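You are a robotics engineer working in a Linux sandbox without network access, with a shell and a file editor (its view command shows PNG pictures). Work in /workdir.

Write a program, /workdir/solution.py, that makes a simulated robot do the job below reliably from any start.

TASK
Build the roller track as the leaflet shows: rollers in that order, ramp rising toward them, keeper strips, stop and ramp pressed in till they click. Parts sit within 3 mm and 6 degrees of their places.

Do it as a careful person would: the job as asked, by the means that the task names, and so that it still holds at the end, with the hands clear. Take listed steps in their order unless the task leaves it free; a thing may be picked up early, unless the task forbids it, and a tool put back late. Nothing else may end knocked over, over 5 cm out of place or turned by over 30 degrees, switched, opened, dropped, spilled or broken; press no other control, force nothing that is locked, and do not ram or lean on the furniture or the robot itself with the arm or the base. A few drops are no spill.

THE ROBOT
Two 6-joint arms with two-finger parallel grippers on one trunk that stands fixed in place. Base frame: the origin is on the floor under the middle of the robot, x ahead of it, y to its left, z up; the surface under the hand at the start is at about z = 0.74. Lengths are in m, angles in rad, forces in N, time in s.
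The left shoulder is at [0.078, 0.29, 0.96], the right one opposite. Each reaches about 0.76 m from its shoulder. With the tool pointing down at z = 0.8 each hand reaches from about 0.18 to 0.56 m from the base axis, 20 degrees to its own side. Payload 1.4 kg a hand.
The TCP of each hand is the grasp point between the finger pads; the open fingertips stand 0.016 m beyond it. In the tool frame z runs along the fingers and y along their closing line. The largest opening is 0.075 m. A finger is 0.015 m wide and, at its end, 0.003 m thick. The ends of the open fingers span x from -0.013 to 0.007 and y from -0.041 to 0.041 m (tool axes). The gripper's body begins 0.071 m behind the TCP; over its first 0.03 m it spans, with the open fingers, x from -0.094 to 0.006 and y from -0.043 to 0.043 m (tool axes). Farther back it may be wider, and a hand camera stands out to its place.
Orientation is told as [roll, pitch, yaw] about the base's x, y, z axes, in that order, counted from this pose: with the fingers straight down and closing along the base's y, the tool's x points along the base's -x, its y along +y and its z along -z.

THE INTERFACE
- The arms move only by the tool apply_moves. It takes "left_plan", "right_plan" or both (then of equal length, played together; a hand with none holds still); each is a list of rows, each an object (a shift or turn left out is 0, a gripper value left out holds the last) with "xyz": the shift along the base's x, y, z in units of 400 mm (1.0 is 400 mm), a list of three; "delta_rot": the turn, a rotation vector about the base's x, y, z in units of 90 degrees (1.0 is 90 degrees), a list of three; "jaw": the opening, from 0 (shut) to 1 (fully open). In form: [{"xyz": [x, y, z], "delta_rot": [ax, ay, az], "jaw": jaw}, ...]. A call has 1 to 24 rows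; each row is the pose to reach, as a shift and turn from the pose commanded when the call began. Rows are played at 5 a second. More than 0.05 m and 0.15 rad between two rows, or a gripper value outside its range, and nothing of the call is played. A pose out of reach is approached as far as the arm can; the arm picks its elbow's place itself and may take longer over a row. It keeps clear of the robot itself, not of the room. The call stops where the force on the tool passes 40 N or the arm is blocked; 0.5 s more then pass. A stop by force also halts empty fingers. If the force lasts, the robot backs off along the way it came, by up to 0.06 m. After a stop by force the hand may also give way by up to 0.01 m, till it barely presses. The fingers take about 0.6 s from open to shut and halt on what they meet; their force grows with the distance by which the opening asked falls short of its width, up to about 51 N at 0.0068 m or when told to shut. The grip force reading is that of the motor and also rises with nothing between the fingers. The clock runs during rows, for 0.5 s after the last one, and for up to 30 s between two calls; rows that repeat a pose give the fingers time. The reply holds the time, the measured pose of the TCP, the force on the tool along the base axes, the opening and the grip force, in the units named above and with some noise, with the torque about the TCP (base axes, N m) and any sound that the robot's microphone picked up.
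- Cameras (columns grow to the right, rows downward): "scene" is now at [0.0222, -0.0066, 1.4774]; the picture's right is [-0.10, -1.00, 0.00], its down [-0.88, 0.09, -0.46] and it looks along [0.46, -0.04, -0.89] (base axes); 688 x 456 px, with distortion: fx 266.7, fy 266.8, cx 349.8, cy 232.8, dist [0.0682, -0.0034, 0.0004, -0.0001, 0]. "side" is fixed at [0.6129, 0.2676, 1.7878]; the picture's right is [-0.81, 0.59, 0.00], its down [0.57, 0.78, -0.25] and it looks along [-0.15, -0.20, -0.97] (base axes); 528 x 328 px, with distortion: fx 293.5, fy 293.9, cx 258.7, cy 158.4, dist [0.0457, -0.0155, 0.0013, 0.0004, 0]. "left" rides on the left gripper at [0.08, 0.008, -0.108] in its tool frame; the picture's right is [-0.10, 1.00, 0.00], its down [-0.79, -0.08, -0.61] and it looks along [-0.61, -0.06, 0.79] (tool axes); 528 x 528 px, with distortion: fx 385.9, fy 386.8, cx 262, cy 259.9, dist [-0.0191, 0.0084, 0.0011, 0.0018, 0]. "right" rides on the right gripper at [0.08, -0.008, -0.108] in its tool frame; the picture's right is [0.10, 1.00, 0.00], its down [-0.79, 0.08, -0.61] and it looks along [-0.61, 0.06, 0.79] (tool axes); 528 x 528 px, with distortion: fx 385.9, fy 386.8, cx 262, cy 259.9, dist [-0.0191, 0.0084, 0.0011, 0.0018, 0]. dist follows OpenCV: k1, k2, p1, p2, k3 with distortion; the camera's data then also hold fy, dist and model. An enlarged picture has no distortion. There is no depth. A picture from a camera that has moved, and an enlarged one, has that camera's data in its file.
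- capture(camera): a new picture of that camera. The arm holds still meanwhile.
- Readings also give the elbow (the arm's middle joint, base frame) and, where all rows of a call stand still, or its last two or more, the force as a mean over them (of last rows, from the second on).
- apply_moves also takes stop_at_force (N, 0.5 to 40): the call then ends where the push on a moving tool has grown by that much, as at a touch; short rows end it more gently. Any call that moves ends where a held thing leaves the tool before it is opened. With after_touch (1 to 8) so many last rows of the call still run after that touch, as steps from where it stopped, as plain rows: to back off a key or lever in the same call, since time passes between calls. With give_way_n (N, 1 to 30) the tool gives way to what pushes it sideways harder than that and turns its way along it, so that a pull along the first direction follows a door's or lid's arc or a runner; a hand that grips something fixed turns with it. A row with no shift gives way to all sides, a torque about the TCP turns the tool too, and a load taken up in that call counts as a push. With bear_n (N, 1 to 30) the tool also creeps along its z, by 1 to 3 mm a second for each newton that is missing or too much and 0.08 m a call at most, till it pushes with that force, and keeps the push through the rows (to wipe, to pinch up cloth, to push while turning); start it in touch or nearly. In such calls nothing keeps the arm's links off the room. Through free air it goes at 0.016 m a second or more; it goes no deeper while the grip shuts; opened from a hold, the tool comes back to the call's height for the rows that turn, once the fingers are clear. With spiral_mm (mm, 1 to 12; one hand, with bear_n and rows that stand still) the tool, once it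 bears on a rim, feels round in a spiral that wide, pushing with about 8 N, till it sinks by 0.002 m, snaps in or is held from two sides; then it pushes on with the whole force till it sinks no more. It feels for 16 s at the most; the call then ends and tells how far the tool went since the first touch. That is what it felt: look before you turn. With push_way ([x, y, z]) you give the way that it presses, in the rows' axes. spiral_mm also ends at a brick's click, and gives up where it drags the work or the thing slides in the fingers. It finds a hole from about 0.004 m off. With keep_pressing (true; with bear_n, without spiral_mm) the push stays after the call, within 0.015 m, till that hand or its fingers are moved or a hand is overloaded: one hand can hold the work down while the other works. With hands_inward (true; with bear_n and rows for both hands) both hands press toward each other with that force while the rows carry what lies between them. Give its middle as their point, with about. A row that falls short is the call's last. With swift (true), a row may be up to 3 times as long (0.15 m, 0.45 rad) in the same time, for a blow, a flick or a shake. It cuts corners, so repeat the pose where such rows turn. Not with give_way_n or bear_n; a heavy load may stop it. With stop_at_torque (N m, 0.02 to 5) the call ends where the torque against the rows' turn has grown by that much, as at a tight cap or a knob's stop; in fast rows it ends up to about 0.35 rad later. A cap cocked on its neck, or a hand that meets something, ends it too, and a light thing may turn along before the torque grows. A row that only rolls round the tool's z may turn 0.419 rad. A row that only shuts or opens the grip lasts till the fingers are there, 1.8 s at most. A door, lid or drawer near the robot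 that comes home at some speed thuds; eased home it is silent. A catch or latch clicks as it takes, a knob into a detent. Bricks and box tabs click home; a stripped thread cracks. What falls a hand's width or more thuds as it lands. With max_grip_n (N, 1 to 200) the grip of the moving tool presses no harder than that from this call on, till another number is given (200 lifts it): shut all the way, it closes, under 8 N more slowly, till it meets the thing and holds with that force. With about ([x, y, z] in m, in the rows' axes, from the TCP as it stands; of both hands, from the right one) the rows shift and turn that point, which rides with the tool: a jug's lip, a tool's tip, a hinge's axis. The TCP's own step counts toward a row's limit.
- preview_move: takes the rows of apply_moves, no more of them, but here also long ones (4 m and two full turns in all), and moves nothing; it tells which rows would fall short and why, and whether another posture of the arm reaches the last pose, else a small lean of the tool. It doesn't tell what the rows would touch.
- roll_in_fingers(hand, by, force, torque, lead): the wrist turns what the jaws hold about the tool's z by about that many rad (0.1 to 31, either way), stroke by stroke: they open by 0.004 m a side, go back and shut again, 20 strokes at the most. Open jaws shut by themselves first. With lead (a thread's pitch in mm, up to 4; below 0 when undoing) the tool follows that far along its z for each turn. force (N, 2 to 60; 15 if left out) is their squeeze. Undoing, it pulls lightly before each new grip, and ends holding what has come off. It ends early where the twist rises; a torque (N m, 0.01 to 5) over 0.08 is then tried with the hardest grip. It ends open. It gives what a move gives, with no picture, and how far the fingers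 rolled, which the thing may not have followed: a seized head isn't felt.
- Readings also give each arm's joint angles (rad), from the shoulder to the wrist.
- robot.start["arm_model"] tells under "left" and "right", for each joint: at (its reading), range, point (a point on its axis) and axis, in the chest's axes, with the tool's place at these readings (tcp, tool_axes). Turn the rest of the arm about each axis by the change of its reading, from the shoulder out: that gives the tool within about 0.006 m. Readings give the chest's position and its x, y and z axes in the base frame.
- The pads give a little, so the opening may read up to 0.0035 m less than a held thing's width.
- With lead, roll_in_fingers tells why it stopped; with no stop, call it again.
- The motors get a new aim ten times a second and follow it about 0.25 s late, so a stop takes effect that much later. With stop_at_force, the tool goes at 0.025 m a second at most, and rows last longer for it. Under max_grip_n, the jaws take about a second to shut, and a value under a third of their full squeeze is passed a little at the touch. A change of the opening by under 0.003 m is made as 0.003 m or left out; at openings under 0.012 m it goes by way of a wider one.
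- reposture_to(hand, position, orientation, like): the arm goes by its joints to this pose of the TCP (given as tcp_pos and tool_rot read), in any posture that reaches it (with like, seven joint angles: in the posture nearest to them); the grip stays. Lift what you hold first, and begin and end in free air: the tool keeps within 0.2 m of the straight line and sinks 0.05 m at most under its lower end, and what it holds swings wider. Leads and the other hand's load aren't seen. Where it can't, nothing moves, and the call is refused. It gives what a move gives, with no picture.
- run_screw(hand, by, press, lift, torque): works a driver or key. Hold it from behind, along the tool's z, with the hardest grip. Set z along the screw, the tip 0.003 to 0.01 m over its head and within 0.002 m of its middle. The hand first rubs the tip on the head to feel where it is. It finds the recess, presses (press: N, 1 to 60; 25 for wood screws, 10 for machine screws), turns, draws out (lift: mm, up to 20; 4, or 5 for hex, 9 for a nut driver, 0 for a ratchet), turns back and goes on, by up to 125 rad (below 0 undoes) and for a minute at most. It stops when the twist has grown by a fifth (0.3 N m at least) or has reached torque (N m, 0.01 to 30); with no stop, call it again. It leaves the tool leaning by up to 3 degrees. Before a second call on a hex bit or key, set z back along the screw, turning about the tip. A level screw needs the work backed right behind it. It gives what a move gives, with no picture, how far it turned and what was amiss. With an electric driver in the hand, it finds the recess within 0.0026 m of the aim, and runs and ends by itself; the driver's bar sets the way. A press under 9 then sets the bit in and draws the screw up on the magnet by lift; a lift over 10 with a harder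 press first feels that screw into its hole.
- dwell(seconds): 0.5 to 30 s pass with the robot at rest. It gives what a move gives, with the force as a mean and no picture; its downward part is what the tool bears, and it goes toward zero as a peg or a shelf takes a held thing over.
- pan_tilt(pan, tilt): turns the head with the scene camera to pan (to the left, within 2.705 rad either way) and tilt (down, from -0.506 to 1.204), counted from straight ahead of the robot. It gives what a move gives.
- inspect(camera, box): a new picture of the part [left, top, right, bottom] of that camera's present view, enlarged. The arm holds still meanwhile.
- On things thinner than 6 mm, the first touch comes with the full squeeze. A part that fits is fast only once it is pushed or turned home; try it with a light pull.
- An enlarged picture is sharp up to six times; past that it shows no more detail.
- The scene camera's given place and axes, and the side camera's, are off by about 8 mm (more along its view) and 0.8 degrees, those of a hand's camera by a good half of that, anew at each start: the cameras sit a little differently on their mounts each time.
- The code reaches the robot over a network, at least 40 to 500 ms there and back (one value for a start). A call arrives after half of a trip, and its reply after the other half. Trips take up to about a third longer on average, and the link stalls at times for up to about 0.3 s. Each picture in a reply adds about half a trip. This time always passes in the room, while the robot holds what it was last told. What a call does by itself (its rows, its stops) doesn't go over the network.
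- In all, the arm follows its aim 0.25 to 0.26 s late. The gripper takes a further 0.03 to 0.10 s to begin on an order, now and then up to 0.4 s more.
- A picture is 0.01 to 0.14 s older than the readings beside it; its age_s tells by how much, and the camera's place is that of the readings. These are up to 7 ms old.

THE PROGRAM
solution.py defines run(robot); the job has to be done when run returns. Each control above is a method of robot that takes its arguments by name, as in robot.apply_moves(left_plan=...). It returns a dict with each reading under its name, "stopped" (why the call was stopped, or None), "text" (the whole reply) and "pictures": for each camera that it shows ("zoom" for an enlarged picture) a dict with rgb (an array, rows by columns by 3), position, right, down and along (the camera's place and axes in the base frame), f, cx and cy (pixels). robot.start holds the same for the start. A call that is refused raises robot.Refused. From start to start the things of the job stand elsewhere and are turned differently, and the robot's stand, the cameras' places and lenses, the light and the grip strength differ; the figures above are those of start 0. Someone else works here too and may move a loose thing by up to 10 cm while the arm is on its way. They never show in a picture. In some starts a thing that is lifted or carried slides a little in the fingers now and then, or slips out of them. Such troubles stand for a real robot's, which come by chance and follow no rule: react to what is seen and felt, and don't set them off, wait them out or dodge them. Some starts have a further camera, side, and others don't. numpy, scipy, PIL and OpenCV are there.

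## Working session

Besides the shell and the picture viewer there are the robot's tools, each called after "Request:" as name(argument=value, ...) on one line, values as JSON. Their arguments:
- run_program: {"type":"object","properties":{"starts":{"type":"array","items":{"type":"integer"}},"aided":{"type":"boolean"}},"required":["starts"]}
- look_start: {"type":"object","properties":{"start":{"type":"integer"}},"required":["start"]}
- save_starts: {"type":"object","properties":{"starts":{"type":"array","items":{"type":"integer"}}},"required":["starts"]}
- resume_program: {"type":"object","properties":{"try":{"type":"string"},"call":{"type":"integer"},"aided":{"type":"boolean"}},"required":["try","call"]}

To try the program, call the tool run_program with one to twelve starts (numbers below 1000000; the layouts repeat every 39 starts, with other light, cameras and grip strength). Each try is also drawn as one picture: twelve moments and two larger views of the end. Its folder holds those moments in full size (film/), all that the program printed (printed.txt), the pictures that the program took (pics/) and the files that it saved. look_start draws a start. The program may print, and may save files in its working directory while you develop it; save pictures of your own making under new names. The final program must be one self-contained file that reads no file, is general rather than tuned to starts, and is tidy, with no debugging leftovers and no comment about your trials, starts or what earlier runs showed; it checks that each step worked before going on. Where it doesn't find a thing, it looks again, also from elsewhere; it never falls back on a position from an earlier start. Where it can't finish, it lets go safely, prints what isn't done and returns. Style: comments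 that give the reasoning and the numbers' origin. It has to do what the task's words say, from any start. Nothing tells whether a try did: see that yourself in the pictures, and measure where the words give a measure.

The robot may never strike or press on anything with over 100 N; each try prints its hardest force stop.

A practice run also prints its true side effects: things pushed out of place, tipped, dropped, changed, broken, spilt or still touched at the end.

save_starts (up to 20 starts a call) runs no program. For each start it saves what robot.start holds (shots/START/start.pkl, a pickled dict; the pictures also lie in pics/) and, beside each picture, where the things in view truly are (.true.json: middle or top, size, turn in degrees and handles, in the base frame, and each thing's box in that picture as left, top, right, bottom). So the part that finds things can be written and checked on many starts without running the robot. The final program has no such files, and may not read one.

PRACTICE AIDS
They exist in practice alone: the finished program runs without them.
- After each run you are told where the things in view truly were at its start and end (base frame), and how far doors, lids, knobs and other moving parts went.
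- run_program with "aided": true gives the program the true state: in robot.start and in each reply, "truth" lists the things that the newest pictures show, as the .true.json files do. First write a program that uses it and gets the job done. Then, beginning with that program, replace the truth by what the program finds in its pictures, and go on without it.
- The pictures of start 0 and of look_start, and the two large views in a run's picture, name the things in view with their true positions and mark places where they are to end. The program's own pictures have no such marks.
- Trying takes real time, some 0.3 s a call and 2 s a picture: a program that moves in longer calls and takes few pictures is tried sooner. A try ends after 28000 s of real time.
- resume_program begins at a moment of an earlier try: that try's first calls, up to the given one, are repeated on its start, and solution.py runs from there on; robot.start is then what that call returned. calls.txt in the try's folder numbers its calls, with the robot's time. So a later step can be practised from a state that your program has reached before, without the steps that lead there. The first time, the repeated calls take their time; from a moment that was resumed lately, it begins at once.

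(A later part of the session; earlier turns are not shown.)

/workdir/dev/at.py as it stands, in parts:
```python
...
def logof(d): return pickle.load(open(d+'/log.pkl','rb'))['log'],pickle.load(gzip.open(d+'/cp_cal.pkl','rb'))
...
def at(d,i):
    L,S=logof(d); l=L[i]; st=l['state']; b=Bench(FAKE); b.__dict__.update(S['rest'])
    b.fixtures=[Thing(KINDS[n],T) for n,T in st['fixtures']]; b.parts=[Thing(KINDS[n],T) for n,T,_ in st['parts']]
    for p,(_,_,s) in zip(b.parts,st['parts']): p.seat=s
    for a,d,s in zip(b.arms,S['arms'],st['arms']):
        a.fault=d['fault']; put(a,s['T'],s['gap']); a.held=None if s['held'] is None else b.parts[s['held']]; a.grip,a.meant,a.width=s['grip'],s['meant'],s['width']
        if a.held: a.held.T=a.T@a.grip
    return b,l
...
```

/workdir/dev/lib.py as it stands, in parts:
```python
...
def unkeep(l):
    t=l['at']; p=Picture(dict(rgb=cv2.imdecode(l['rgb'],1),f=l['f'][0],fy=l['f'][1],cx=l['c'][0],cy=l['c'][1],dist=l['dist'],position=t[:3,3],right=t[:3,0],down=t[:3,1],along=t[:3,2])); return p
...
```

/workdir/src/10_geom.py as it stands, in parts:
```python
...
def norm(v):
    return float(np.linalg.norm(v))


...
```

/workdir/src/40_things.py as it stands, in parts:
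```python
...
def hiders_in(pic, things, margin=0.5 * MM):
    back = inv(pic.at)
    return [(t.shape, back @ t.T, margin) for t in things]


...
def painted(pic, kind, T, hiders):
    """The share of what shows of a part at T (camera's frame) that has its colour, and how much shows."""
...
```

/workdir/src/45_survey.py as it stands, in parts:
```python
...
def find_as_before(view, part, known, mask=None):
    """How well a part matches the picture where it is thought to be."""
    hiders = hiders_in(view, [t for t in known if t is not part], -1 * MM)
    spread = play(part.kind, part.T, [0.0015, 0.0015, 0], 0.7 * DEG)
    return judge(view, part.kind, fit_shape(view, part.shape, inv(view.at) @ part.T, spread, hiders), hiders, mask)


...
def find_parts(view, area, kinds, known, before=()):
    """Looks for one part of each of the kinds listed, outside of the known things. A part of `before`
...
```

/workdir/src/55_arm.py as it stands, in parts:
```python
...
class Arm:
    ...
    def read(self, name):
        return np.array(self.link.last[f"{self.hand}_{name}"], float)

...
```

```bash
cd /workdir; cat dev/at.py dev/lib.py | head -80; sed -n 150,315p src/45_survey.py
```

```text
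# exec: at(dir,idx) -> bench as it was at that kept picture (offline)
exec(open('/workdir/dev/lib.py').read())
import gzip,functools
NOTES=[]; LOG=[{}]
def note(*a): NOTES.append(' '.join(str(x) for x in a))
def keep(*a,**k): pass
def mmdeg(T): return np.round(log_pose(T)*([1e3]*3+[1/DEG]*3),1)
def describe(k,i):
    g=k if isinstance(k,Grasps) else GRASPS[k.shape]; H=g.held[i]; A=g.at[i]
    return 'w%.0f tip%s dir%s lean%.0f'%(g.width[i]*1e3,np.round(apply(H,[0,0,TIP])*1e3).astype(int),np.round(H[:3,2],2),apart(A,H)[1]/DEG)
class Fake:
    Refused=KeyError
    def __init__(s): s.start=dict(pickle.load(open('/workdir/shots/0/start.pkl','rb')))
FAKE=Fake()
@functools.lru_cache(2)
def logof(d): return pickle.load(open(d+'/log.pkl','rb'))['log'],pickle.load(gzip.open(d+'/cp_cal.pkl','rb'))
def put(a,T,gap):
    R=chain(a.hand,a.angles_for(T))[0]; L=a.link.last=dict(a.link.last)
    L[a.hand+'_tcp_pos']=R[:3,3]; L[a.hand+'_tool_rot']=Rotation.from_matrix(R[:3,:3]@DOWN.T).as_euler('xyz'); L[a.hand+'_finger_gap']=gap; a.aim=R
def at(d,i):
    L,S=logof(d); l=L[i]; st=l['state']; b=Bench(FAKE); b.__dict__.update(S['rest'])
    b.fixtures=[Thing(KINDS[n],T) for n,T in st['fixtures']]; b.parts=[Thing(KINDS[n],T) for n,T,_ in st['parts']]
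    for p,(_,_,s) in zip(b.parts,st['parts']): p.seat=s
    for a,d,s in zip(b.arms,S['arms'],st['arms']):
        a.fault=d['fault']; put(a,s['T'],s['gap']); a.held=None if s['held'] is None else b.parts[s['held']]; a.grip,a.meant,a.width=s['grip'],s['meant'],s['width']
        if a.held: a.held.T=a.T@a.grip
    return b,l
def sight(b,l):
    a=b.arms[HANDS.index(l['hand'])]; p=unkeep(l); a.look=lambda rows=None:p
    return Sight(b,a)
import glob,pickle,sys,json
sys.path.insert(0,'/workdir/dev')
for _f in sorted(glob.glob('/workdir/src/*.py')): exec(compile(open(_f).read(),_f,'exec'))
from mont import mont
np.set_printoptions(precision=4,suppress=True,linewidth=170)
def overlay(pic,items,hiders=(),scale=1,gam=1.,step=5):
    im=cv2.resize((255*(pic.rgb/255.)**gam).astype(np.uint8),None,fx=scale,fy=scale,interpolation=cv2.INTER_CUBIC)
    for k,(sh,T) in enumerate(items):
        P,D,w,_=outline(pic,sh,T,hiders,step/scale)
        for u in pic.project(apply(T,P)):
            u=(u+.5)*scale-.5; cv2.circle(im,(int(round(u[0]*8)),int(round(u[1]*8))),5,[(255,0,255),(0,255,0),(0,255,255)][k%3],-1,cv2.LINE_AA,3)
    return im
def loadpic(f):
    p=json.load(open(f+'.json')); p['rgb']=cv2.imread(f+'.png')[...,::-1].copy(); return p
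def lastrun(s): return sorted(glob.glob(f'/workdir/runs/*_start{s}'))[-1]
def unkeep(l):
    t=l['at']; p=Picture(dict(rgb=cv2.imdecode(l['rgb'],1),f=l['f'][0],fy=l['f'][1],cx=l['c'][0],cy=l['c'][1],dist=l['dist'],position=t[:3,3],right=t[:3,0],down=t[:3,1],along=t[:3,2])); return p
KINDS={k.name:k for k in list(ROLLERS.values())+[KEEPER,CARTON_STOP,ENTRY_RAMP,TRACK,ROLLER_RACK,STRIP_HOLDER]}
    """The pose of the channel, whose shape includes its parts: where it was, else anywhere. Or None."""
    weight = ((area > 0) & ~cover(view, fixed, 2)) * (1.0 - 1.5 * view.paint("mat"))
    guesses = [was]
    for u, yaw, _ in best_boxes(weight, 480, 68, 3, 2.5 * DEG):
        # Both ends look alike once the label is covered; a push doesn't turn it half round.
        yaw += np.pi * (np.cos(yaw - heading(was[:3, 0])) < 0)
        guesses.append(pose(rot_z(yaw), view.ground(u, TABLE + 0.012)[0] - 0.012 * UP))
    fits = [fit_shape(view, shape, inv(view.at) @ T, np.diag([0.008, 0.006, 0, 0, 0, 0.03])) for T in guesses]
    fit = max(fits, key=lambda f: f.share)
    note(" channel again", np.round([f.share for f in fits], 2), mmdeg(inv(was) @ view.at @ fit.T))
    return view.at @ fit.T if fit.share > 0.35 else None


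def judge(pic, kind, fit, hiders, mask=None):
    """How well a fit explains the picture, from 0 to 1: by its edges, by its colour, and by
    how little of the mask (the colour that is still unexplained) lies right round it."""
    colour = painted(pic, kind, fit.T, hiders)[0]
    if kind.round:  # of two outlines that fit, the longer one explains more
        return fit.share ** 1.5 * colour ** 0.5 * sleek(pic, kind, fit.T, hiders) * min(fit.seen / 160, 1.2) ** 0.3
    score = fit.share * colour ** 2 - 0.002 * fit.strain
    if mask is not None:
        u = pic.project(apply(fit.T, kind.shape.hull))
        ring = np.zeros(mask.shape, np.uint8)
        for width, value in ((9, 1), (4, 0)):
            cv2.polylines(ring, [cv2.convexHull(np.round(u).astype(np.int32))], True, value, width)
        inside = silhouette(pic, kind.shape, pic.at @ fit.T, np.zeros_like(ring))
        score *= 1 - mask[ring > inside].mean() if (ring > inside).any() else 0
    return score


def stances(view, kind, u, yaw, mask, keep):
    """The ways to lie, round the pixel u, whose silhouettes best match the mask."""
    r = int(np.ptp(kind.shape.hull, axis=0).max() / MM * 0.75) + 12
    origin = np.round(u).astype(int) - r
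    patch = cv2.getRectSubPix(mask.astype(np.float32), (2 * r + 1, 2 * r + 1), tuple((origin + r).astype(float)))
    patch = cv2.resize(patch, None, fx=0.5, fy=0.5, interpolation=cv2.INTER_AREA)
    yaws = yaw + np.array([0, np.pi]) if kind is KEEPER else np.arange(0, 360, 10) * DEG
    ranked = []
    for rest in kind.rests:
        high = apply(rest, kind.middle)[2]
        for a in yaws:
            T = pose(rot_z(a), view.ground(u, TABLE + high)[0] - high * UP) @ rest
            outline_px = (view.pixels(apply(T, kind.shape.hull)) - origin) / 2 - 5
            shape = np.zeros(np.array(patch.shape) - 10, np.uint8)
            cv2.fillConvexPoly(shape, cv2.convexHull(np.round(outline_px * 8).astype(np.int32)), 1, shift=3)
            rim = cv2.dilate(shape, disc(5)) - shape
            match = cv2.matchTemplate(patch, (shape - 0.5 * rim).astype(np.float32), cv2.TM_CCORR)
            _, top, _, (col, row) = cv2.minMaxLoc(match)
            # Pixels of the colour that are explained count for, those claimed without it against.
            ranked.append((2 * top - shape.sum(), moved(T, np.array([5 - row, 5 - col, 0]) * 2 * MM)))
    ranked.sort(key=lambda s: -s[0])
    best = []
    for _, T in ranked:
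        if len(best) < keep and all(apart(T, other)[1] > 25 * DEG for other in best):
            best.append(T)
    return best


def find_cradled(view, kind, known):
    """The best match for a roller in the free seats of racks and channel, or None."""
    found = []
    hiders = hiders_in(view, known, -1 * MM)
    for seat in cradles(known):
        T = inv(view.at) @ seat
        free = all(norm(t.middle - seat[:3, 3]) > 0.02 for t in known if t.kind.round)
        if free and painted(view, kind, T, hiders)[0] > 0.6:
            fit = fit_shape(view, kind.shape, T, play(kind, seat, [0.0015, 0.0015, 0], 0.01), hiders)
            found.append(Thing(kind, seat, judge(view, kind, fit, hiders)))
    return max((t for t in found if t.score > 0.35), key=lambda t: t.score, default=None)


def find_fallen(view, kind, mask, known):
    """The best match for a roller that lies anyhow, or None. In the channel only its edges betray a white one."""
    places = [(view.ground(u, TABLE + 0.025)[0], (5, 5, 0), rot_z(0)) for u, _, _ in best_boxes(mask, 38, 38, 2, 30 * DEG)]
    for channel in [t for t in known if t.kind is TRACK and "white" in kind.paints]:
        places += [(apply(channel.T, [x, 0, 0.028]), (13, 4, 0), channel.T[:3, :3]) for x in np.arange(-0.2, 0.21, 0.04)]
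    best = Thing(kind, None, 0.3)
    for middle, leeway, axes in places:
        near = [t for t in known if t.shape.gap(apply(inv(t.T), middle[None]))[0] < 0.06]
        if best.score > 0.75 or any(t.kind.round and norm(t.middle - middle) < 0.015 for t in near):
            continue
        hiders = hiders_in(view, near, -1 * MM)
        fits = [fit_shape(view, kind.shape, inv(view.at) @ T, play(kind, T, np.multiply(leeway, MM), 8 * DEG, axes), hiders, 2)
                for T in [pose(axes @ R, middle) for R in TUMBLES]]
        for fit in sorted(fits, key=lambda fit: -judge(view, kind, fit, hiders))[:4]:
            T = grounded(kind, upright(view.at @ fit.T), view.at[:3, 3], near)
            fit = fit_shape(view, kind.shape, inv(view.at) @ T, play(kind, T, [0.001, 0.001, 0], 2 * DEG), hiders, 2)
            score = judge(view, kind, fit, hiders) - 2 * (T[2, 3] - TABLE - 0.025)  # most fall all the way
            if score > best.score and all(norm(t.middle - T[:3, 3]) > 0.03 for t in near if t.kind.round):
                best = Thing(kind, T, score)
    return None if best.T is None else best


def find_part(view, kind, mask, known):
    """The best match for a part among the pixels of the mask, or None."""
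    length, width = {KEEPER: (200, 30), CARTON_STOP: (55, 45)}.get(kind, (38, 38))
    eye, best = view.at[:3, 3], None
    for u, yaw, weight in best_boxes(mask, length, width, 3, 3 * DEG if kind is KEEPER else 30 * DEG):
        if best and (best.score > 0.5 or weight < 0.4):
            break
        near = [t for t in known if t.shape.gap(apply(inv(t.T), view.ground(u, TABLE + 0.02)))[0] < length * MM]
        hiders = hiders_in(view, near, -1 * MM)
        for T in stances(view, kind, u, yaw, mask, 8):
            for loose in (0.1, 1.0)[:1 + bool(near)]:  # next to other things it may lie on them, tipped
                turns = np.array([6, 1.5, 0] if kind is KEEPER else [7, 7, 0]) * loose + [0, 0, 3]
                spread = play(kind, T, [0.004, 0.004, 0], turns * DEG, rot_z(heading(T[:3, 0])))
                fit = fit_shape(view, kind.shape, inv(view.at) @ T, spread, hiders, keep=2)
                lain = grounded(kind, view.at @ fit.T, eye, near)
                fit = fit_shape(view, kind.shape, inv(view.at) @ lain, spread * [0.4, 0.4, 0, 0.2, 0.2, 0.2], hiders, 2)
                # In doubt, the plain way to lie is the likelier one.
                score = judge(view, kind, fit, hiders, mask) - 0.03 * loose - 0.1 * (lain[2, 2] < -0.5)
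                if best is None or score > best.score:
                    best = Thing(kind, view.at @ fit.T, score)
    return best if best and best.score > 0.2 else None


def find_as_before(view, part, known, mask=None):
    """How well a part matches the picture where it is thought to be."""
    hiders = hiders_in(view, [t for t in known if t is not part], -1 * MM)
    spread = play(part.kind, part.T, [0.0015, 0.0015, 0], 0.7 * DEG)
    return judge(view, part.kind, fit_shape(view, part.shape, inv(view.at) @ part.T, spread, hiders), hiders, mask)


def unexplained(view, area, kind, things, anywhere):
    """Mask of the kind's colour, without what the known things account for. The channel has a yellow
    label, and shadows and grooves are dark; so stop and ramp are looked for on other things only at need."""
    alike = [t for t in things if kind.paints[0] in t.kind.paints]
    if not anywhere and kind in (CARTON_STOP, ENTRY_RAMP):
        alike = [t for t in things if kind is ENTRY_RAMP or t.kind is TRACK]
    mask = view.paint(kind.paints[0]) & ~cover(view, alike, 1)
    mask = (mask & ((area if kind is not KEEPER else cv2.dilate(area, np.ones((21, 1)), iterations=3)) > 0)).astype(np.uint8)
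    if anywhere:
        mask = cv2.morphologyEx(mask, cv2.MORPH_OPEN, disc(7 if kind is CARTON_STOP else 13))
    if kind is CARTON_STOP:  # its pad belongs to it; the folding rule is yellow too, but far longer
        mask = cv2.morphologyEx(mask, cv2.MORPH_CLOSE, disc(23))
        for blob in cv2.findContours(mask, cv2.RETR_EXTERNAL, cv2.CHAIN_APPROX_SIMPLE)[0]:
            if max(cv2.minAreaRect(blob)[1]) > 125 and not anywhere:
                cv2.drawContours(mask, [blob], 0, 0, cv2.FILLED)
    return mask > 0


def find_parts(view, area, kinds, known, before=()):
    """Looks for one part of each of the kinds listed, outside of the known things. A part of `before`
    that still lies as it did keeps its pose, which may stem from a closer look."""
    found = []
    for kind in kinds:
        things = known + found
        mask = unexplained(view, area, kind, things, False)
        part = find_cradled(view, kind, things) if kind.round else find_part(view, kind, mask, things)
        if kind.round and (part is None or part.score < 0.62):
            other = find_fallen(view, kind, mask, things)
            part = other if other and other.score > (part.score + 0.05 if part else 0) else part
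        if kind in (CARTON_STOP, ENTRY_RAMP) and (part is None or part.score < 0.4):
            upon = cover(view, [t for t in things if t.kind is TRACK], 50).astype(np.uint8)
            other = find_part(view, kind, unexplained(view, area & upon, kind, things, True), things)
            part = other if other and other.score > (part.score if part else 0.25) else part
        for old in before:
            if old.kind is kind and old not in found and (part is None or norm(old.middle - part.middle) < 0.04):
                old.score = find_as_before(view, old, things, mask)
                if old.score > (part.score - 0.06 if part else 0.35):
                    part = old
            if old.kind is kind and part and norm(old.middle - part.middle) < 0.1:
                part.trail = old.trail or part.trail
        if part:
            found.append(part)
    return found
```

```bash
cd /workdir; cat > dev/t_rollers.py <<'E'
exec(open('/workdir/dev/at.py').read())
import time
for d in sys.argv[1:]:
    L,S=logof(d)
    views=[i for i,l in enumerate(L) if l['tag']=='view']
    out=[]
    for i in views[:1]+views[2::2]:
        b,l=at(d,i)
        if not b.fixtures: continue
        view=unkeep(l); t0=time.time()
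        seated=b.seated; loose=[p for p in b.parts if p.seat is None and p.kind.round and p in b.things]
        others=[p for p in b.things if p not in loose]
        found=find_parts(view,b.area,[p.kind for p in loose],others)
        ok=all(any(norm(f.middle-p.middle)<0.004 and f.kind is p.kind for f in found) for p in loose)
        hid=hiders_in(view,[p for p in b.parts if p in b.things and p.seat is None],3*MM)
        sc=[(find_as_before(view,p,b.things),painted(view,p.kind,inv(view.at)@p.T,hid)[1]) for p in seated if p.kind.round]
        sc=[s for s,v in sc if v>0.6]
        out.append('%d:%s min%.2f seat%.2f %.0fs'%(i,'ok' if ok else 'BAD',min([f.score for f in found],default=9),min(sc,default=9),time.time()-t0))
    print(d[-8:],' | '.join(out),flush=True)
E
(timeout 560 python3 dev/t_rollers.py runs/035_start{4,5,6,7,9,10} > /tmp/a.txt 2>&1 & timeout 560 python3 dev/t_rollers.py runs/035_start{11,13,14,15,17,36} > /tmp/b.txt 2>&1; wait); cat /tmp/a.txt /tmp/b.txt | cut -c1-420
```

```text
5_start4 0:ok min0.73 seat9.00 2s | 46:ok min0.74 seat0.72 1s | 93:ok min9.00 seat0.65 1s | 104:ok min9.00 seat0.64 1s
5_start5 0:ok min0.69 seat9.00 2s | 42:ok min0.68 seat0.67 1s | 71:ok min9.00 seat0.58 1s | 107:ok min9.00 seat0.69 1s | 128:ok min9.00 seat0.55 1s
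5_start6 0:ok min0.72 seat9.00 1s | 39:ok min0.71 seat0.68 1s | 70:ok min9.00 seat0.49 1s | 95:ok min9.00 seat0.61 1s | 118:ok min9.00 seat0.53 1s | 138:ok min9.00 seat0.54 1s
5_start7 0:ok min0.64 seat9.00 2s | 31:ok min0.64 seat9.00 3s | 49:ok min0.71 seat0.68 2s | 80:ok min9.00 seat0.51 1s | 108:ok min9.00 seat0.57 1s | 127:ok min9.00 seat0.52 1s | 131:ok min9.00 seat0.52 1s | 135:ok min9.00 seat0.54 1s | 139:ok min9.00 seat0.56 1s | 149:ok min9.00 seat0.55 1s | 151:ok min9.00 seat0.54 1s | 153:ok min9.00 seat0.55 1s
5_start9 0:ok min0.69 seat9.00 2s | 29:ok min0.65 seat0.81 2s | 41:ok min0.71 seat0.70 2s | 65:ok min9.00 seat0.55 1s
_start10 0:ok min0.70 seat9.00 2s | 42:ok min0.74 seat0.69 1s | 89:ok min9.00 seat0.56 1s | 107:ok min9.00 seat0.57 1s
_start11 0:ok min0.73 seat9.00 2s | 36:BAD min0.74 seat0.71 2s | 40:BAD min0.74 seat0.72 2s | 44:BAD min0.74 seat0.72 2s | 48:BAD min0.74 seat0.72 2s | 52:BAD min0.74 seat0.72 2s | 56:BAD min0.73 seat0.73 2s | 60:BAD min0.74 seat0.74 2s | 64:BAD min0.74 seat0.72 2s | 68:BAD min0.73 seat0.72 4s | 72:BAD min0.73 seat0.71 3s | 76:BAD min0.74 seat0.73 2s | 80:BAD min0.74 seat0.72 2s | 84:ok min0.74 seat0.72 2s | 88:ok mi
_start13 0:ok min0.72 seat9.00 2s | 38:ok min0.75 seat0.70 1s | 71:ok min9.00 seat0.52 1s | 90:ok min9.00 seat0.61 1s | 101:ok min9.00 seat0.60 1s
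_start14 0:ok min0.71 seat9.00 1s | 42:ok min0.70 seat0.65 1s | 78:ok min9.00 seat0.54 1s | 93:ok min9.00 seat0.55 1s | 111:ok min9.00 seat0.53 1s
_start15 0:ok min0.72 seat9.00 1s | 41:ok min0.72 seat0.67 1s | 67:ok min9.00 seat0.54 1s | 108:ok min9.00 seat0.49 1s | 114:ok min9.00 seat0.54 1s | 133:ok min9.00 seat0.53 1s
_start17 0:ok min0.67 seat9.00 1s | 38:ok min0.73 seat0.70 1s | 73:ok min9.00 seat0.49 1s | 85:ok min9.00 seat0.47 1s | 108:ok min9.00 seat0.57 1s
_start36 0:ok min0.65 seat9.00 2s | 40:ok min0.67 seat0.75 1s | 89:ok min9.00 seat0.57 1s
```

```bash
cd /workdir; grep -n "TROUBLE\|SEATED ramp\|SEATED stop" runs/035_start7/notes.txt | cut -c1-150; sed -n 585,680p runs/035_start7/notes.txt | grep -v "settle\|#" | cut -c1-170
```

```text
85:TROUBLE no way to take the red roller
98:TROUBLE the red roller slipped
372:TROUBLE the fingers missed the keeper strip
561:SEATED stop t 1710 [([0.505, 0.302, 0.779], -91.0, 0)] [([0.501, 0.077, 0.756], -91.0, 0)]
613:TROUBLE the ramp is not in its seat
639:SEATED ramp t 1983 [([0.498, -0.145, 0.764], -91.0, 0)] [([0.501, 0.077, 0.756], -91.0, 0)]
663:TROUBLE the ramp doesn't click
747:SEATED ramp t 2298 [([0.497, -0.157, 0.765], -91.0, 0)] [([0.5, 0.065, 0.756], -91.0, 0)]
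779:TROUBLE a pose is out of reach
882:TROUBLE a pose is out of reach
to right w29 tip[ 0  0 21] dir[ 0.  0. -1.] lean0
 held 0.82 gap 42.3 [ 0.3 -0.  -0.5 -0.2  0.9 -0.1]
 held 0.86 gap 42.3 [-0.2 -0.1  0.2  0.  -0.1  0. ]
 offered 0.82 [-1.5  2.4 -0.3  2.5  0.3  0.2]
 in [-0.1  0.3  0.4]
 gap 28.4 of 29.2 force 58
 held 0.70 gap 28.4 [ 0.2 -0.2  0.4 -0.2  0.3  0.2]
next goal cost 0.3 [ 0.497 -0.145  0.753]
 held 0.74 gap 28.4 [-0.2  0.1  0.5  0.1 -0.   0. ]
 channel 0.73 [ 0.1  0.4 -1.   0.3  0.3  0.2]
   sink 13 [-0.6  1.3 13.7] [ 0.3 -1.4  1.7]
   sink 6 [-0.5  1.   5.8] [0.6 0.6 0.2]
   sink -1 [-0.6  0.9 -1.1] [ 0.5 -0.2  0.7]
inserted 0
 channel 0.72 [-0.5 -0.3  0.3  0.2  0.6  0.1]
 sits ramp [0.73 0.41 0.51 0.51 0.81 0.73 0.7  0.56 0.58 0.54 0.43 0.62] [-1.2  1.9  1.7  1.   1.5  0.2]
 loose ramp [0.8  0.44 0.6  0.49 0.59 0.61 0.72 0.59 0.56 0.55 0.46 0.69] [ 1.6 -0.8 -1.1] [1.3 0.7 1.2] up 88.2
TROUBLE the ramp is not in its seat
 channel again [0.7  0.7  0.54 0.53] [ 0.7  0.1  0.  -0.   0.  -0.4]
 review [('red*', 0.85), ('blu*', 0.82), ('red*', 0.89), ('whi*', 0.94), ('whi*', 0.94), ('whi*', 0.94), ('whi*', 0.93), ('whi*', 0.93), ('kee*', 0.69), ('kee*', 0.7), ('
 drag depth 0 44 2.5
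drag ramp right [ 0.499 -0.145  0.796] [ 0.  0. -1.] [ 0.    -0.045  0.   ]
 loose ramp [0.83 0.52 0.45 0.61 0.74 0.85 0.45 0.57 0.44 0.51 0.81 0.5 ] [ 1.  -2.  -0.2] [-1.  -0.3  0.8] up 86.2
 channel again [0.7  0.7  0.55 0.52] [ 0.7  0.2  0.  -0.   0.  -0.4]
 review [('red*', 0.85), ('blu*', 0.82), ('red*', 0.89), ('whi*', 0.94), ('whi*', 0.94), ('whi*', 0.94), ('whi*', 0.93), ('whi*', 0.93), ('kee*', 0.69), ('kee*', 0.7), ('
 drag depth 0 44 2.5
drag ramp right [ 0.501 -0.149  0.79 ] [ 0.  0. -1.] [ 0.    -0.045  0.   ]
 loose ramp [0.59 0.83 0.57 0.44 0.47 0.3  0.32 0.33 0.38 0.6  0.55 0.51 0.52 0.49 0.39 0.57 0.4  0.71] [   0.3 -141.5  110.2] [-4.8  6.7  2.9] up 88.6
   >> 888 apply_moves heard: snap
 channel again [0.69 0.7  0.54 0.47] [ 0.8  0.3  0.  -0.   0.  -0.3]
 review [('red*', 0.85), ('blu*', 0.82), ('red*', 0.89), ('whi*', 0.94), ('whi*', 0.94), ('whi*', 0.94), ('whi*', 0.93), ('whi*', 0.93), ('kee*', 0.69), ('kee*', 0.7), ('
pick ramp right cost 14.7 [ 0.498 -0.146  0.764] w29 tip[ 0  0 21] dir[ 0.  0. -1.] lean0
 channel 0.73 [ 0.3  0.8 -0.8  0.3  0.5 -0.1]
 sits ramp [0.77 0.53 0.68 0.44 0.6  0.61 0.64 0.55 0.57 0.54 0.34 0.69] [ 0.8 -2.3  2.2 -2.3  0.4 -0.4]
SEATED ramp t 1983 [([0.498, -0.145, 0.764], -91.0, 0)] [([0.501, 0.077, 0.756], -91.0, 0)]
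press ramp right 0.0 [ 0.  0. -1.]
 channel 0.57 [-0.5  0.  -0.6  0.5  0.2 -0.5]
   touch [1.3 2.1 0.9] [1.5 0.8 3.2]
   press 11 [ 1.1  2.1 -1.3] [ 2.6  0.3 13.7]
   press 18 [ 0.8  1.6 -3.5] [ 3.   0.7 21.4]
   press 24 [ 0.   1.1 -5.1] [-1.5 -1.2 26.5]
   press 28 [-1.8  0.8 -9.8] [ 3.1  1.4 30.5]
   >> 917 apply_moves stopped in row 3 (right hand): the arm was blocked (hand on something outside); the commanded pose is now the measured one
   press 30 [-0.4  0.6  1.3] [-1.3 -0.1  0.8]
pressed False 0.9 [([0.498, -0.145, 0.764], -91.0, 0)]
press ramp right 0.0 [ 0.  0. -1.]
 channel 0.58 [-0.   0.  -0.7  0.4  0.2 -0.2]
   touch [0.2 1.2 0.2] [2.7 1.3 6.5]
   press 11 [-0.2  0.6 -1.8] [ 2.2  0.  14.5]
   press 18 [-0.6  1.1 -3.9] [ 0.8 -1.  21.4]
   press 25 [-2.6  0.5 -7. ] [-2.  -0.8 28.1]
   >> 928 apply_moves stopped in row 3 (right hand): the arm was blocked (hand on something outside); the commanded pose is now the measured one
   press 30 [-3.  -1.8 -0.1] [0.9 0.4 1.8]
pressed False 0.2 [([0.498, -0.145, 0.764], -91.0, 0)]
TROUBLE the ramp doesn't click
 regained [-0.1  0.3  0.1 -0.   0.  -0.1]
 channel again [0.7  0.7  0.55 0.46] [ 1.  -3.5  0.  -0.   0.   0.4]
 review [('red*', 0.85), ('blu*', 0.82), ('red*', 0.89), ('whi*', 0.94), ('whi*', 0.94), ('whi*', 0.94), ('whi*', 0.93), ('whi*', 0.93), ('kee*', 0.69), ('kee*', 0.7), ('
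 drag depth 0 46 2.4
drag ramp right [ 0.498 -0.145  0.794] [ 0.  0. -1.] [-0.01  -0.023  0.   ]
 loose ramp [0.87 0.53 0.5  0.37 0.78 0.6  0.65 0.5  0.46 0.49 0.46 0.85] [-1.1  1.9  1.2] [-1.8  1.3 -1.5] up 87.8
 channel again [0.7  0.7  0.54 0.46] [ 0.  0.  0.  0. -0.  0.]
 review [('red*', 0.85), ('blu*', 0.82), ('red*', 0.89), ('whi*', 0.94), ('whi*', 0.94), ('whi*', 0.94), ('whi*', 0.93), ('whi*', 0.93), ('kee*', 0.69), ('kee*', 0.7), ('
 drag depth 0 43 2.5
drag ramp right [ 0.501 -0.149  0.79 ] [ 0.  0. -1.] [ 0.    -0.045  0.   ]
 loose ramp [0.68 0.87 0.49 0.5  0.58 0.33 0.45 0.34 0.38 0.31 0.58 0.47 0.57 0.51 0.62 0.48 0.5  0.72] [  -0.8 -139.7  110.2] [-4.3  5.9  1.8] up 88.4
```

```bash
cd /workdir; cat src/62_grasps.py; sed -n 1,140p src/65_plan.py
```

```text
# ---------------------------------------------------------------- ways to hold a part

X, Y = np.eye(3)[:2]


def tool_on(point, closing, approach, tilt=0, depth=0):
    """A tool pose whose fingers lie over a point and end `depth` beyond it (mm), tilted about the closing line."""
    approach = rot(closing * tilt * DEG) @ approach
    return pose(np.c_[np.cross(closing, approach), closing, approach], (point + depth * approach) * MM - TIP * approach)


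def grasp(held, width, cost, at=None, span=None):
    """held: the tool's pose in the part's frame, with the part flat to the pads and `width` mm wide.
    A grasp from askew begins `at` another pose, where the part spans more. cost: how poor a hold it is."""
    return held, width * MM, cost, held if at is None else at, (span or width) * MM


def fits_hand(kind, held, width):
    """Whether the part keeps off the palm, and touches the fingers only where they are to take it."""
    P = apply(inv(held), kind.skin[::4])
    beside = np.c_[P[:, 0], np.abs(P[:, 1]) - width / 2, P[:, 2]]
    return PALM.gap(P[::2]).min() > 0.006 and ONE_FINGER.gap(beside[beside[:, 1] > MM]).min(initial=1.0) > 0


class Grasps:
    """A table of grasps, each also with the hand turned half round, and on each of the part's twins."""

    def __init__(self, kind, rows):
        table = [(twin @ held @ flip, width, cost, twin @ at @ flip, span)
                 for held, width, cost, at, span in rows for flip in EITHER_WAY
                 if fits_hand(kind, held @ flip, width) for twin in kind.twins]
        keys = np.round([np.r_[row[3][:3].ravel(), row[1]] for row in table], 5) + 0.0
        table = [table[i] for i in np.unique(keys, axis=0, return_index=True)[1]]
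        self.held, self.width, self.cost, self.at, self.span = [np.array(column) for column in zip(*table)]
        self.square = np.abs(self.at - self.held).max((1, 2)) < 0.03
        if kind is CARTON_STOP:  # the camera can't tell how it has swung if it sees it from straight above or below
            self.cost += 3 * (np.abs(unit((self.held @ MOUNTS["left"])[:, :3, 3] - kind.middle)[:, 2]) > 0.93)


def roller_grasps():
    """By its end faces, above the hubs. That centres it in the one direction in which it fits tightly."""
    for above, cost in ((9.5, 0), (11.5, 0.6)):
        yield grasp(tool_on(above * UP, Y, -UP), 40, cost)


def fallen_roller_grasps():
    """Across the drum. One that stands on end is taken aslant, so that the hand can lay it flat."""
    for tilt in range(-60, 61, 20):
        for along in (0, 10, -10):
            yield grasp(tool_on(along * Y, X, -UP, tilt, 3), 36.2, abs(along) / 10)


def standing_strip_grasps():
    """Across the head, at the places that come to lie between two rollers."""
    for x in (0, 52, -52):
        for tilt in range(-30, 31, 10):
            for depth, lean in ((8.5, 0), (6, 0), (6, 10), (6, 20)):
                point, R = np.array([x, 0, 38 - depth]), rot_x(lean * DEG)
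                cost = (tilt / 30) ** 2 + abs(x) / 100 + (8.5 - depth) / 3 + lean / 4
                yield grasp(tool_on(point, Y, -UP, tilt), 13.2, cost, tool_on(point, R @ Y, R @ -UP, tilt), 13.2 + lean / 8)


def lying_strip_grasps():
    """From the head's top to the web's edge, or to the step under the head.

    Many strips lie beyond the reach of an upright hand. Fingertips that end at different heights
    lean the hand; and a tilted hand that comes from askew turns the strip toward the robot.
    """
    ways = [(0, web, head, (web + 2) / 2 * (web > -2) + (head + 1) / 4 * (head > -1))
            for web, head in ((-3, -3), (-1.5, -1.5), (-1.2, -5), (0.3, -5), (-1.2, 1.5), (0.3, 0.3))]
    ways += [(30, 3, 3 - 8 * np.tan(lean * DEG), 4 + lean / 10) for lean in (15, 25, 33, 40)]
    for x in range(-80, 81, 20):
        for tilt in (0, -15, 15, -30, 30, 45, -45):
            for z, low, top, cost in ways:
                # A tilted fingertip ends in a corner, 6 mm from its middle.
                tip = np.array([x, (low + top) / 2 + 6 * np.sin(abs(tilt) * DEG), (38 + z) / 2])
                closing = unit([0, top - low, 38 - z])
                axes = np.array([closing, np.cross(closing, -X)])
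                for askew in (0, 15, 28)[:3 if abs(tilt) >= 30 and top > 0 and z == 0 else 1]:
                    R = rot_y(-askew * np.sign(tilt) * DEG)
                    yield grasp(tool_on(tip, *axes, tilt), 38 - z, cost + (tilt / 30) ** 2 + (x / 70) ** 2 + askew / 3,
                                tool_on(tip, *axes @ R.T, tilt),
                                (38 - z) / np.cos(askew * DEG) + 24 * np.tan(askew * DEG))


def stop_grasps():
    for tilt in range(0, 181, 15):
        for z in (50, 60):
            yield grasp(tool_on(z * UP, Y, -UP, tilt, 7), 50, 0.3 + (z - 50) / 30)
        if tilt >= 90:
            yield grasp(tool_on(12 * UP, Y, -UP, tilt, 7), 43.2, 0.8)
    for tilt in range(0, 91, 15):
        yield grasp(tool_on(56 * UP, X, -UP, tilt, 7), 20.8, 0)


def ramp_grasps():
    for tilt in range(-180, 180, 15):
        for point, cost in (((0, 0, 18), 0), ((-3, 0, 29), 0.4), ((0, 0, 10), 0.4)):
            yield grasp(tool_on(np.array(point), Y, -UP, tilt, 6), 43.2, cost)
        for z, cost in ((18, 0), (26, 0.4)):
            yield grasp(tool_on(z * UP, X, -UP, tilt, 5), 29.2, cost)


GRASPS = {kind.shape: Grasps(kind, rows) for kind, rows in (
    (ROLLERS["white"], roller_grasps()), (KEEPER, [*standing_strip_grasps(), *lying_strip_grasps()]),
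    (CARTON_STOP, stop_grasps()), (ENTRY_RAMP, ramp_grasps()))}
ACROSS_DRUM = Grasps(ROLLERS["white"], fallen_roller_grasps())


class Fitting:
    """How a part goes into its seat, by heights over that seat (mm). rim: where it can first catch;
    drop: where it is let go; deep: from here on it finds its way alone; top: where it is pressed."""

    def __init__(self, rim, drop, deep, top=0.0):
        self.rim, self.drop, self.deep, self.top = np.array([rim, drop, deep, top]) * MM


FITS = {ROLLER: Fitting(14, 0, 2.5), STRIP: Fitting(29, 5, 9, 39), STOP: Fitting(29, 4, 12, 71), RAMP: Fitting(29, 10, 14, 40.5)}


# ---------------------------------------------------------------- planning

NEVER = 1000.0
TIP_COSTS = np.array([NEVER, 8, 3, 1.2, 0.5, 0.1, 0])  # by the number of MARGINS kept
BODY_COSTS = np.array([NEVER, NEVER, 8, 4, 1.5, 0.4, 0])
SPARE = 0.008  # the fingers open this much wider than the part
STAND_OFF = 0.09  # from this far back a hand comes to take a part from the other
HAND_HULL = make_gripper(FULL_GAP).hull


def carried(T, P):
    """The points P (n, 3), or a set for each pose, moved by each of the poses T."""
    return P @ T[:, :3, :3].transpose(0, 2, 1) + T[:, None, :3, 3]


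def reach_costs(arm, T, gap):
    leeway = arm.leeway(T, np.minimum(gap, FULL_GAP))
    slant = np.arccos(np.clip(-T[..., 2, 2], -1, 1))
    costs = np.where(leeway > 0.06, 3 * np.clip(1 - leeway / 0.3, 0, 1) ** 2 + slant ** 2, NEVER)
    for bad in arm.shunned:
        costs += 3 * (np.linalg.norm((T - bad) * [0.08, 0.08, 0.08, 1], axis=(-2, -1)) < 0.03)
    return costs


def over_mat(T, width):
    """Which of the tool poses keep the hand off the mat."""
    fingers = ONE_FINGER.hull + np.multiply.outer(width / 2, Y)[:, None]
    P = np.concatenate([fingers, fingers * [1, -1, 1], np.broadcast_to(PALM.hull, (len(T),) + PALM.hull.shape)], 1)
    return (carried(T, P)[..., 2] + np.where(P[..., 2] > -0.012, 1.5, -5) * MM).min(1) > TABLE


def hand_costs(arm, terrain, T, width, spare=SPARE):
    """What it costs the arm to stand at the poses T and to open and shut there."""
    costs = reach_costs(arm, T, width + spare) + NEVER * ~over_mat(T, width + spare)
    tip = np.tile(FINGER_POINTS[:, 2] > -0.012, 2)
    for step in ("body", "open", "shut"):
        i = np.flatnonzero(costs < NEVER)
        room = terrain.room(carried(T[i], BODY_POINTS if step == "body" else finger_points(width[i] + spare * (step == "open"))))
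        cost = BODY_COSTS[room] if step == "body" else np.where(tip, TIP_COSTS[room], BODY_COSTS[room]) / 2
        costs[i] += cost.max(1, initial=0) + NEVER * (cost >= NEVER / 2).any(1)
    return costs


FIELD_LOW, FIELD_STEP = np.array([-0.125, -0.09, -0.23]), 0.003


@cache
def hand_field(gap_mm):
    """Distances from a hand, in a grid round it."""
    free = np.ones((88, 61, 93), bool)
    free[tuple(np.round((make_gripper(gap_mm * MM).skin(0.003) - FIELD_LOW) / FIELD_STEP).astype(int).T)] = False
    return (distance_transform_edt(free) * FIELD_STEP).astype(np.float32)


@cache
def taking_hands(shape):
    """The grasps by which a part can be taken from the other hand, and for each the points of the
    taking hand and of its way in."""
    g = GRASPS[shape]
    takers = np.flatnonzero(g.square & (g.width < 0.02 if shape is STRIP else True))
    P = np.concatenate([finger_points(g.width[takers] + k * SPARE)[:, k::9] for k in (0, 2)], 1)
    P = np.concatenate([P, P[:, P[0, :, 2] > 0] - 0.03 * UP, np.broadcast_to(BODY_POINTS[::4], (len(P),) + BODY_POINTS[::4].shape)], 1)
    return takers, carried(g.at[takers], P).astype(np.float32)


@cache
def meeting_costs(shape, held, width):
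    """What each of those grasps costs while the first hand holds the part. held: that tool pose, flattened."""
    field, back = hand_field(round((width + SPARE) / MM)), inv(np.reshape(held, (4, 4)))
    takers, points = taking_hands(shape)
    at = points @ (back[:3, :3].T / FIELD_STEP).astype(np.float32)
    at = (at + ((back[:3, 3] - FIELD_LOW) / FIELD_STEP + 0.5).astype(np.float32)).astype(np.int32)
    room = field.ravel()[np.ravel_multi_index(np.moveaxis(at, -1, 0), field.shape, mode="clip")].min(1)
    # The robot refuses to move once the middle of one camera is within about 45 mm of the other hand.
    T = back @ GRASPS[shape].at[takers]
    cameras = T[:, :3, :3] @ CAMERA + T[:, :3, 3], np.einsum("ni,nij->nj", CAMERA - T[:, :3, 3], T[:, :3, :3])
    room = np.minimum(room, np.minimum(*map(PALM.gap, cameras)) - 0.048)
    return np.where(room > 0.008, 2 * np.clip(1 - room / 0.025, 0, 1), NEVER)


def meeting_places(kind):
    """Poses in which one hand can offer a part to the other, well above the bench."""
    tips = [(pitch, roll) for pitch in (0, -22, 22) for roll in (-45, 45, -20, 20, -70, 70)] + [(0, 0)]
    for x, yaws in ((0.32, (0, 25, -25, 70, -70)), (0.39, (0, 45, -45, 90))):
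        for yaw in yaws:
            for pitch, roll in tips:
                for spin in range(0, 360, 180 if kind is KEEPER else 90):
                    R = rot_z(yaw * DEG) @ rot_y(pitch * DEG) @ rot_x(roll * DEG) @ rot_z(spin * DEG)
                    yield pose(R, [x, 0, TABLE + 0.12 + 0.07 * abs(np.sin(pitch * DEG))] - R @ kind.middle)


def fingertips_on(arm, spot, leans=(0, 20, 30, 40, 48, -20, -35, -48)):
    """Tool poses that put the lowest corner of the shut fingertips on the spot, or their flat ends if upright."""
    away, tips = heading(spot - arm.shoulder[:3, 3]), ONE_FINGER.hull[ONE_FINGER.hull[:, 2] > 0]
    tips = np.vstack([tips, tips * [1, -1, 1]])
    turns = [rot_z(away + side * DEG) @ rot_y(-lean * DEG) @ rot_z(spin * DEG) @ DOWN
             for lean in leans for side in (0, 25, -25, 60, -60)[:5 if lean else 1] for spin in range(0, 360, 30)]
    return np.array([pose(R, spot - R @ tips[tips @ R[2] < (tips @ R[2]).min() + 0.5 * MM].mean(0)) for R in turns])


def trailed(kind, T, spot, pull):
    """The poses through which a part at T goes when pulled at a spot. A strip's far end follows like a trailer."""
    poses = []
    tail = apply(T, [-0.095 * np.sign((spot - T[:3, 3]) @ T[:3, 0]), 0, 0.013])
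    for step in np.linspace(0, 1, 7)[1:]:
        there = spot + step * pull
        turn = wrap(heading(tail - there) - heading(tail - spot)) if kind is KEEPER else 0.0
        poses.append(shift(*there) @ pose(rot_z(turn)) @ shift(*-spot) @ T)
    return np.array(poses)


class Dragging:
    """Plans how to pull a part, with the shut fingertips pressed on it, to where a hand can take it."""

    PULLS = [length * rot_z(a)[0] for length in (0.025, 0.045, 0.07, 0.1) for a in np.arange(16) * np.pi / 8]

    def __init__(self, bench, part):
        self.bench, self.part, self.grasps = bench, part, GRASPS[part.shape]
        self.rest, g = bench.terrain(part), self.grasps
        # The grasps that keep clear of the mat do so wherever the part is pulled.
        usable = np.flatnonzero(over_mat(part.T @ g.at, g.span + SPARE))
        self.usable = usable[np.argsort(g.cost[usable])][::1 + len(usable) // 400]
        self.good = self.usable[g.cost[self.usable] < g.cost[self.usable].min() + 4]

    def spots(self, T):
        """Where the part can be pressed on: a strip near its ends, the others in the middle."""
        kind, top = self.part.kind, raise_to(np.zeros(GRID, np.float32), self.part.shape, T)
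        spots = apply(T, [(-0.085, 0, 0.013), (0.085, 0, 0.013)] if kind is KEEPER else [kind.middle])
        return np.c_[spots[:, :2], top[cell(spots)]]

    def pulls(self, T, spot):
        """The pulls that run into nothing, each with the pose after it. The part may come off what it lies on."""
        skin = self.part.kind.skin[::4]
        rubbing, on_mat = (self.rest.room(apply(T, skin)) < 3).sum(), self.bench.mat[cell(apply(T, skin))].mean()
        for pull in self.PULLS:
            poses = trailed(self.part.kind, T, spot, pull)
            P = carried(poses, skin)
            if (self.rest.room(P) < 3).sum(1).max() <= rubbing and self.bench.mat[cell(P[-1])].mean() >= min(on_mat, 0.9):
```

```bash
cd /workdir; cat runs/03[0-7]_start*/notes.txt | grep -o "heard: .*" | cut -c1-60 | sort | uniq -c | sort -rn | head; grep -n "TROUBLE" runs/035_start6/notes.txt | cut -c1-100; sed -n 440,532p runs/035_start6/notes.txt | grep -v "settle\|#\|review\|channel again" | cut -c1-130 | tail -75
```

```text
    100 heard: snap
      1 heard: thud | stopped in row 15 (left hand): the held thing 
      1 heard: snap | stopped in row 3 (right hand): the arm was blo
      1 heard: pop
129:TROUBLE stopped in row 6 (right hand): the held thing left the tool; the commanded pose is now t
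362:TROUBLE the keeper strip doesn't click
364:TROUBLE a pose is out of reach
532:TROUBLE the keeper strip doesn't click
779:TROUBLE the ramp doesn't go in
   press 11 [-1.3  1.  -3. ] [ 1.4  2.4 15.9]
   >> 605 apply_moves heard: snap
   press 18 [-1.4 -0.1 -5.1] [-3.8 -1.4 22.5]
pressed True -1.3 [([0.416, -0.054, 0.762], 90.0, 0)]
pick keeper strip right cost 9.8 [ 0.623 -0.242  0.748] w38 tip[20  0 19] dir[ 0.   -1.    0.07] lean0
 loose keeper strip [0.85 0.57 0.85 0.89] [-0.5 -0.4 -0.3] [ 2.1  0.1 -4.8] up 7.9
 down [0.  0.6 2.8] [-0.5 -1.1  5.7] open 58
 gap 37.0 of 38.0 force 51
 held 0.92 gap 37.0 [-0.  -0.5 -0.6 -0.   0.8 -0.1]
next air cost 7.4 [ 0.32  -0.013  0.847]
to left w13 tip[-52   0  30] dir[ 0.  0. -1.] lean0
 held 0.76 gap 37.0 [ 0.   0.8  1.   5.7 -0.1 -0.1]
 held 0.74 gap 37.0 [-0.  -0.1 -0.6 -0.2 -0.4  0.1]
 offered 0.77 [-2.9 -1.4 -0.2  0.2  3.3 -0.5]
 in [1.2 0.2 1. ]
 gap 12.3 of 13.2 force 51
 held 0.79 gap 12.0 [-2.3  0.1  6.   0.  -4.6  0.1]
next goal cost 0.0 [0.412 0.154 0.748]
 held 0.87 gap 12.0 [ 3.5 -0.1 -6.8 -0.  -6.   0.1]
 channel 0.82 [ 1.   0.1  0.4  0.1 -0.   0.1]
 held 0.86 gap 12.0 [ 1.6  0.2  1.9  0.   8.1 -0.2]
 channel 0.81 [-0.3 -0.   0.5  0.1  0.1 -0. ]
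 held 0.87 gap 12.0 [-0.1 -0.2 -0.3 -0.  -5.9  0.2]
 channel 0.82 [ 0.3 -0.1  0.5  0.2 -0.   0.1]
   wall [ 2.   2.4 -0.9] [-0.2 -0.8  0.9]
   low [-0.2  2.1 -0.5] [ 0.  -0.4  0.5]
   slide 5 [ 0.8  1.1 -2.1] [ 2.5 -0.3  0.8]
   slide 1 [ 1.4  1.1 -2. ] [-1.9 -0.3 -0.6]
   slide -3 [ 3.8  0.9 -1.7] [-2.7  1.1  0.3]
   slide -7 [ 7.4  1.4 -1.5] [-1.9  2.8  0.8]
   level [3.6 0.8 1.5] [-0.3  1.   3.7]
inserted 0
 channel 0.78 [-2.4  0.8  1.   0.1 -0.   0.1]
 sits keeper strip [0.82 0.4 ] [-0.5 -3.1  1.1  0.6 -1.6 -0.3]
SEATED keeper strip t 1352 [([0.414, 0.15, 0.767], -90.0, 6)] [([0.444, 0.05, 0.756], -90.0, 0)]
press keeper strip left 0.0 [ 0.  0. -1.]
 channel 0.57 [ 1.5 -0.7 -0.1 -0.   0.2 -0. ]
   touch [ 2.6 -1.2  4.3] [0.9 1.2 8.1]
   press 11 [3.8 1.8 2.9] [-0.6 -0.1 15. ]
   press 18 [4.1 1.9 1.4] [-0.8 -0.3 20.6]
   press 25 [ 2.3  3.2 -0.6] [ 0.6 -1.6 28.3]
   press 28 [ 1.8  3.2 -2.4] [ 1.  -0.9 29.7]
   press 30 [ 0.5  3.8 -5.1] [-0.2 -1.6 32.1]
   press 31 [ 0.4  3.9 -5.6] [ 0.2  0.3 33.9]
pressed False 4.3 [([0.415, 0.15, 0.767], -90.0, 6)]
press keeper strip left 0.0 [ 0.  0. -1.]
 channel 0.63 [ 0.7 -0.3  0.1  0.3  0.2  0.1]
   touch [ 3.2 -1.1  7.4] [2.6 0.3 8.6]
   press 11 [4.1 2.1 5.6] [ 1.3  0.1 15. ]
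   press 18 [3.7 2.4 4.3] [ 0.  -0.5 22.1]
   press 25 [1.3 3.7 1. ] [ 0.5 -1.2 28.6]
   press 30 [-0.1  4.5 -3. ] [ 0.1 -1.  32.1]
   press 33 [-0.2  4.6 -3.6] [-0.9 -1.5 35.5]
   press 34 [-0.1  4.6 -3.8] [ 0.6 -0.9 36.5]
   >> 686 apply_moves stopped in row 3 (left hand): the arm was blocked (hand on something outside); the commanded pose is now the
   press 36 [-0.4 -1.4  8.4] [-1.   0.1  1.2]
pressed False 7.4 [([0.416, 0.15, 0.767], -90.0, 3)]
press keeper strip left 0.0 [ 0.  0. -1.]
 channel 0.55 [-0.5  0.8 -0.   0.   0.1 -0.1]
   touch [ 0.8 -1.4  1.4] [0.7 0.4 6.3]
   press 11 [-0.1  0.5  0.1] [ 0.9  0.3 14.3]
   press 18 [-0.2  1.9 -1.3] [-0.8 -0.3 19.7]
   press 25 [-2.5  2.5 -3.6] [ 0.7 -0.1 28.5]
   press 30 [-4.1  2.8 -7.2] [-0.6 -0.5 30.9]
   press 33 [-4.6  3.1 -8.1] [-2.8 -0.5 33.9]
   press 35 [-4.6  3.1 -8.4] [ 0.6 -0.9 36.7]
   press 37 [-4.6  3.4 -8.8] [-1.7 -0.3 37.2]
pressed False 1.4 [([0.416, 0.15, 0.767], -90.0, 3)]
TROUBLE the keeper strip doesn't click
```

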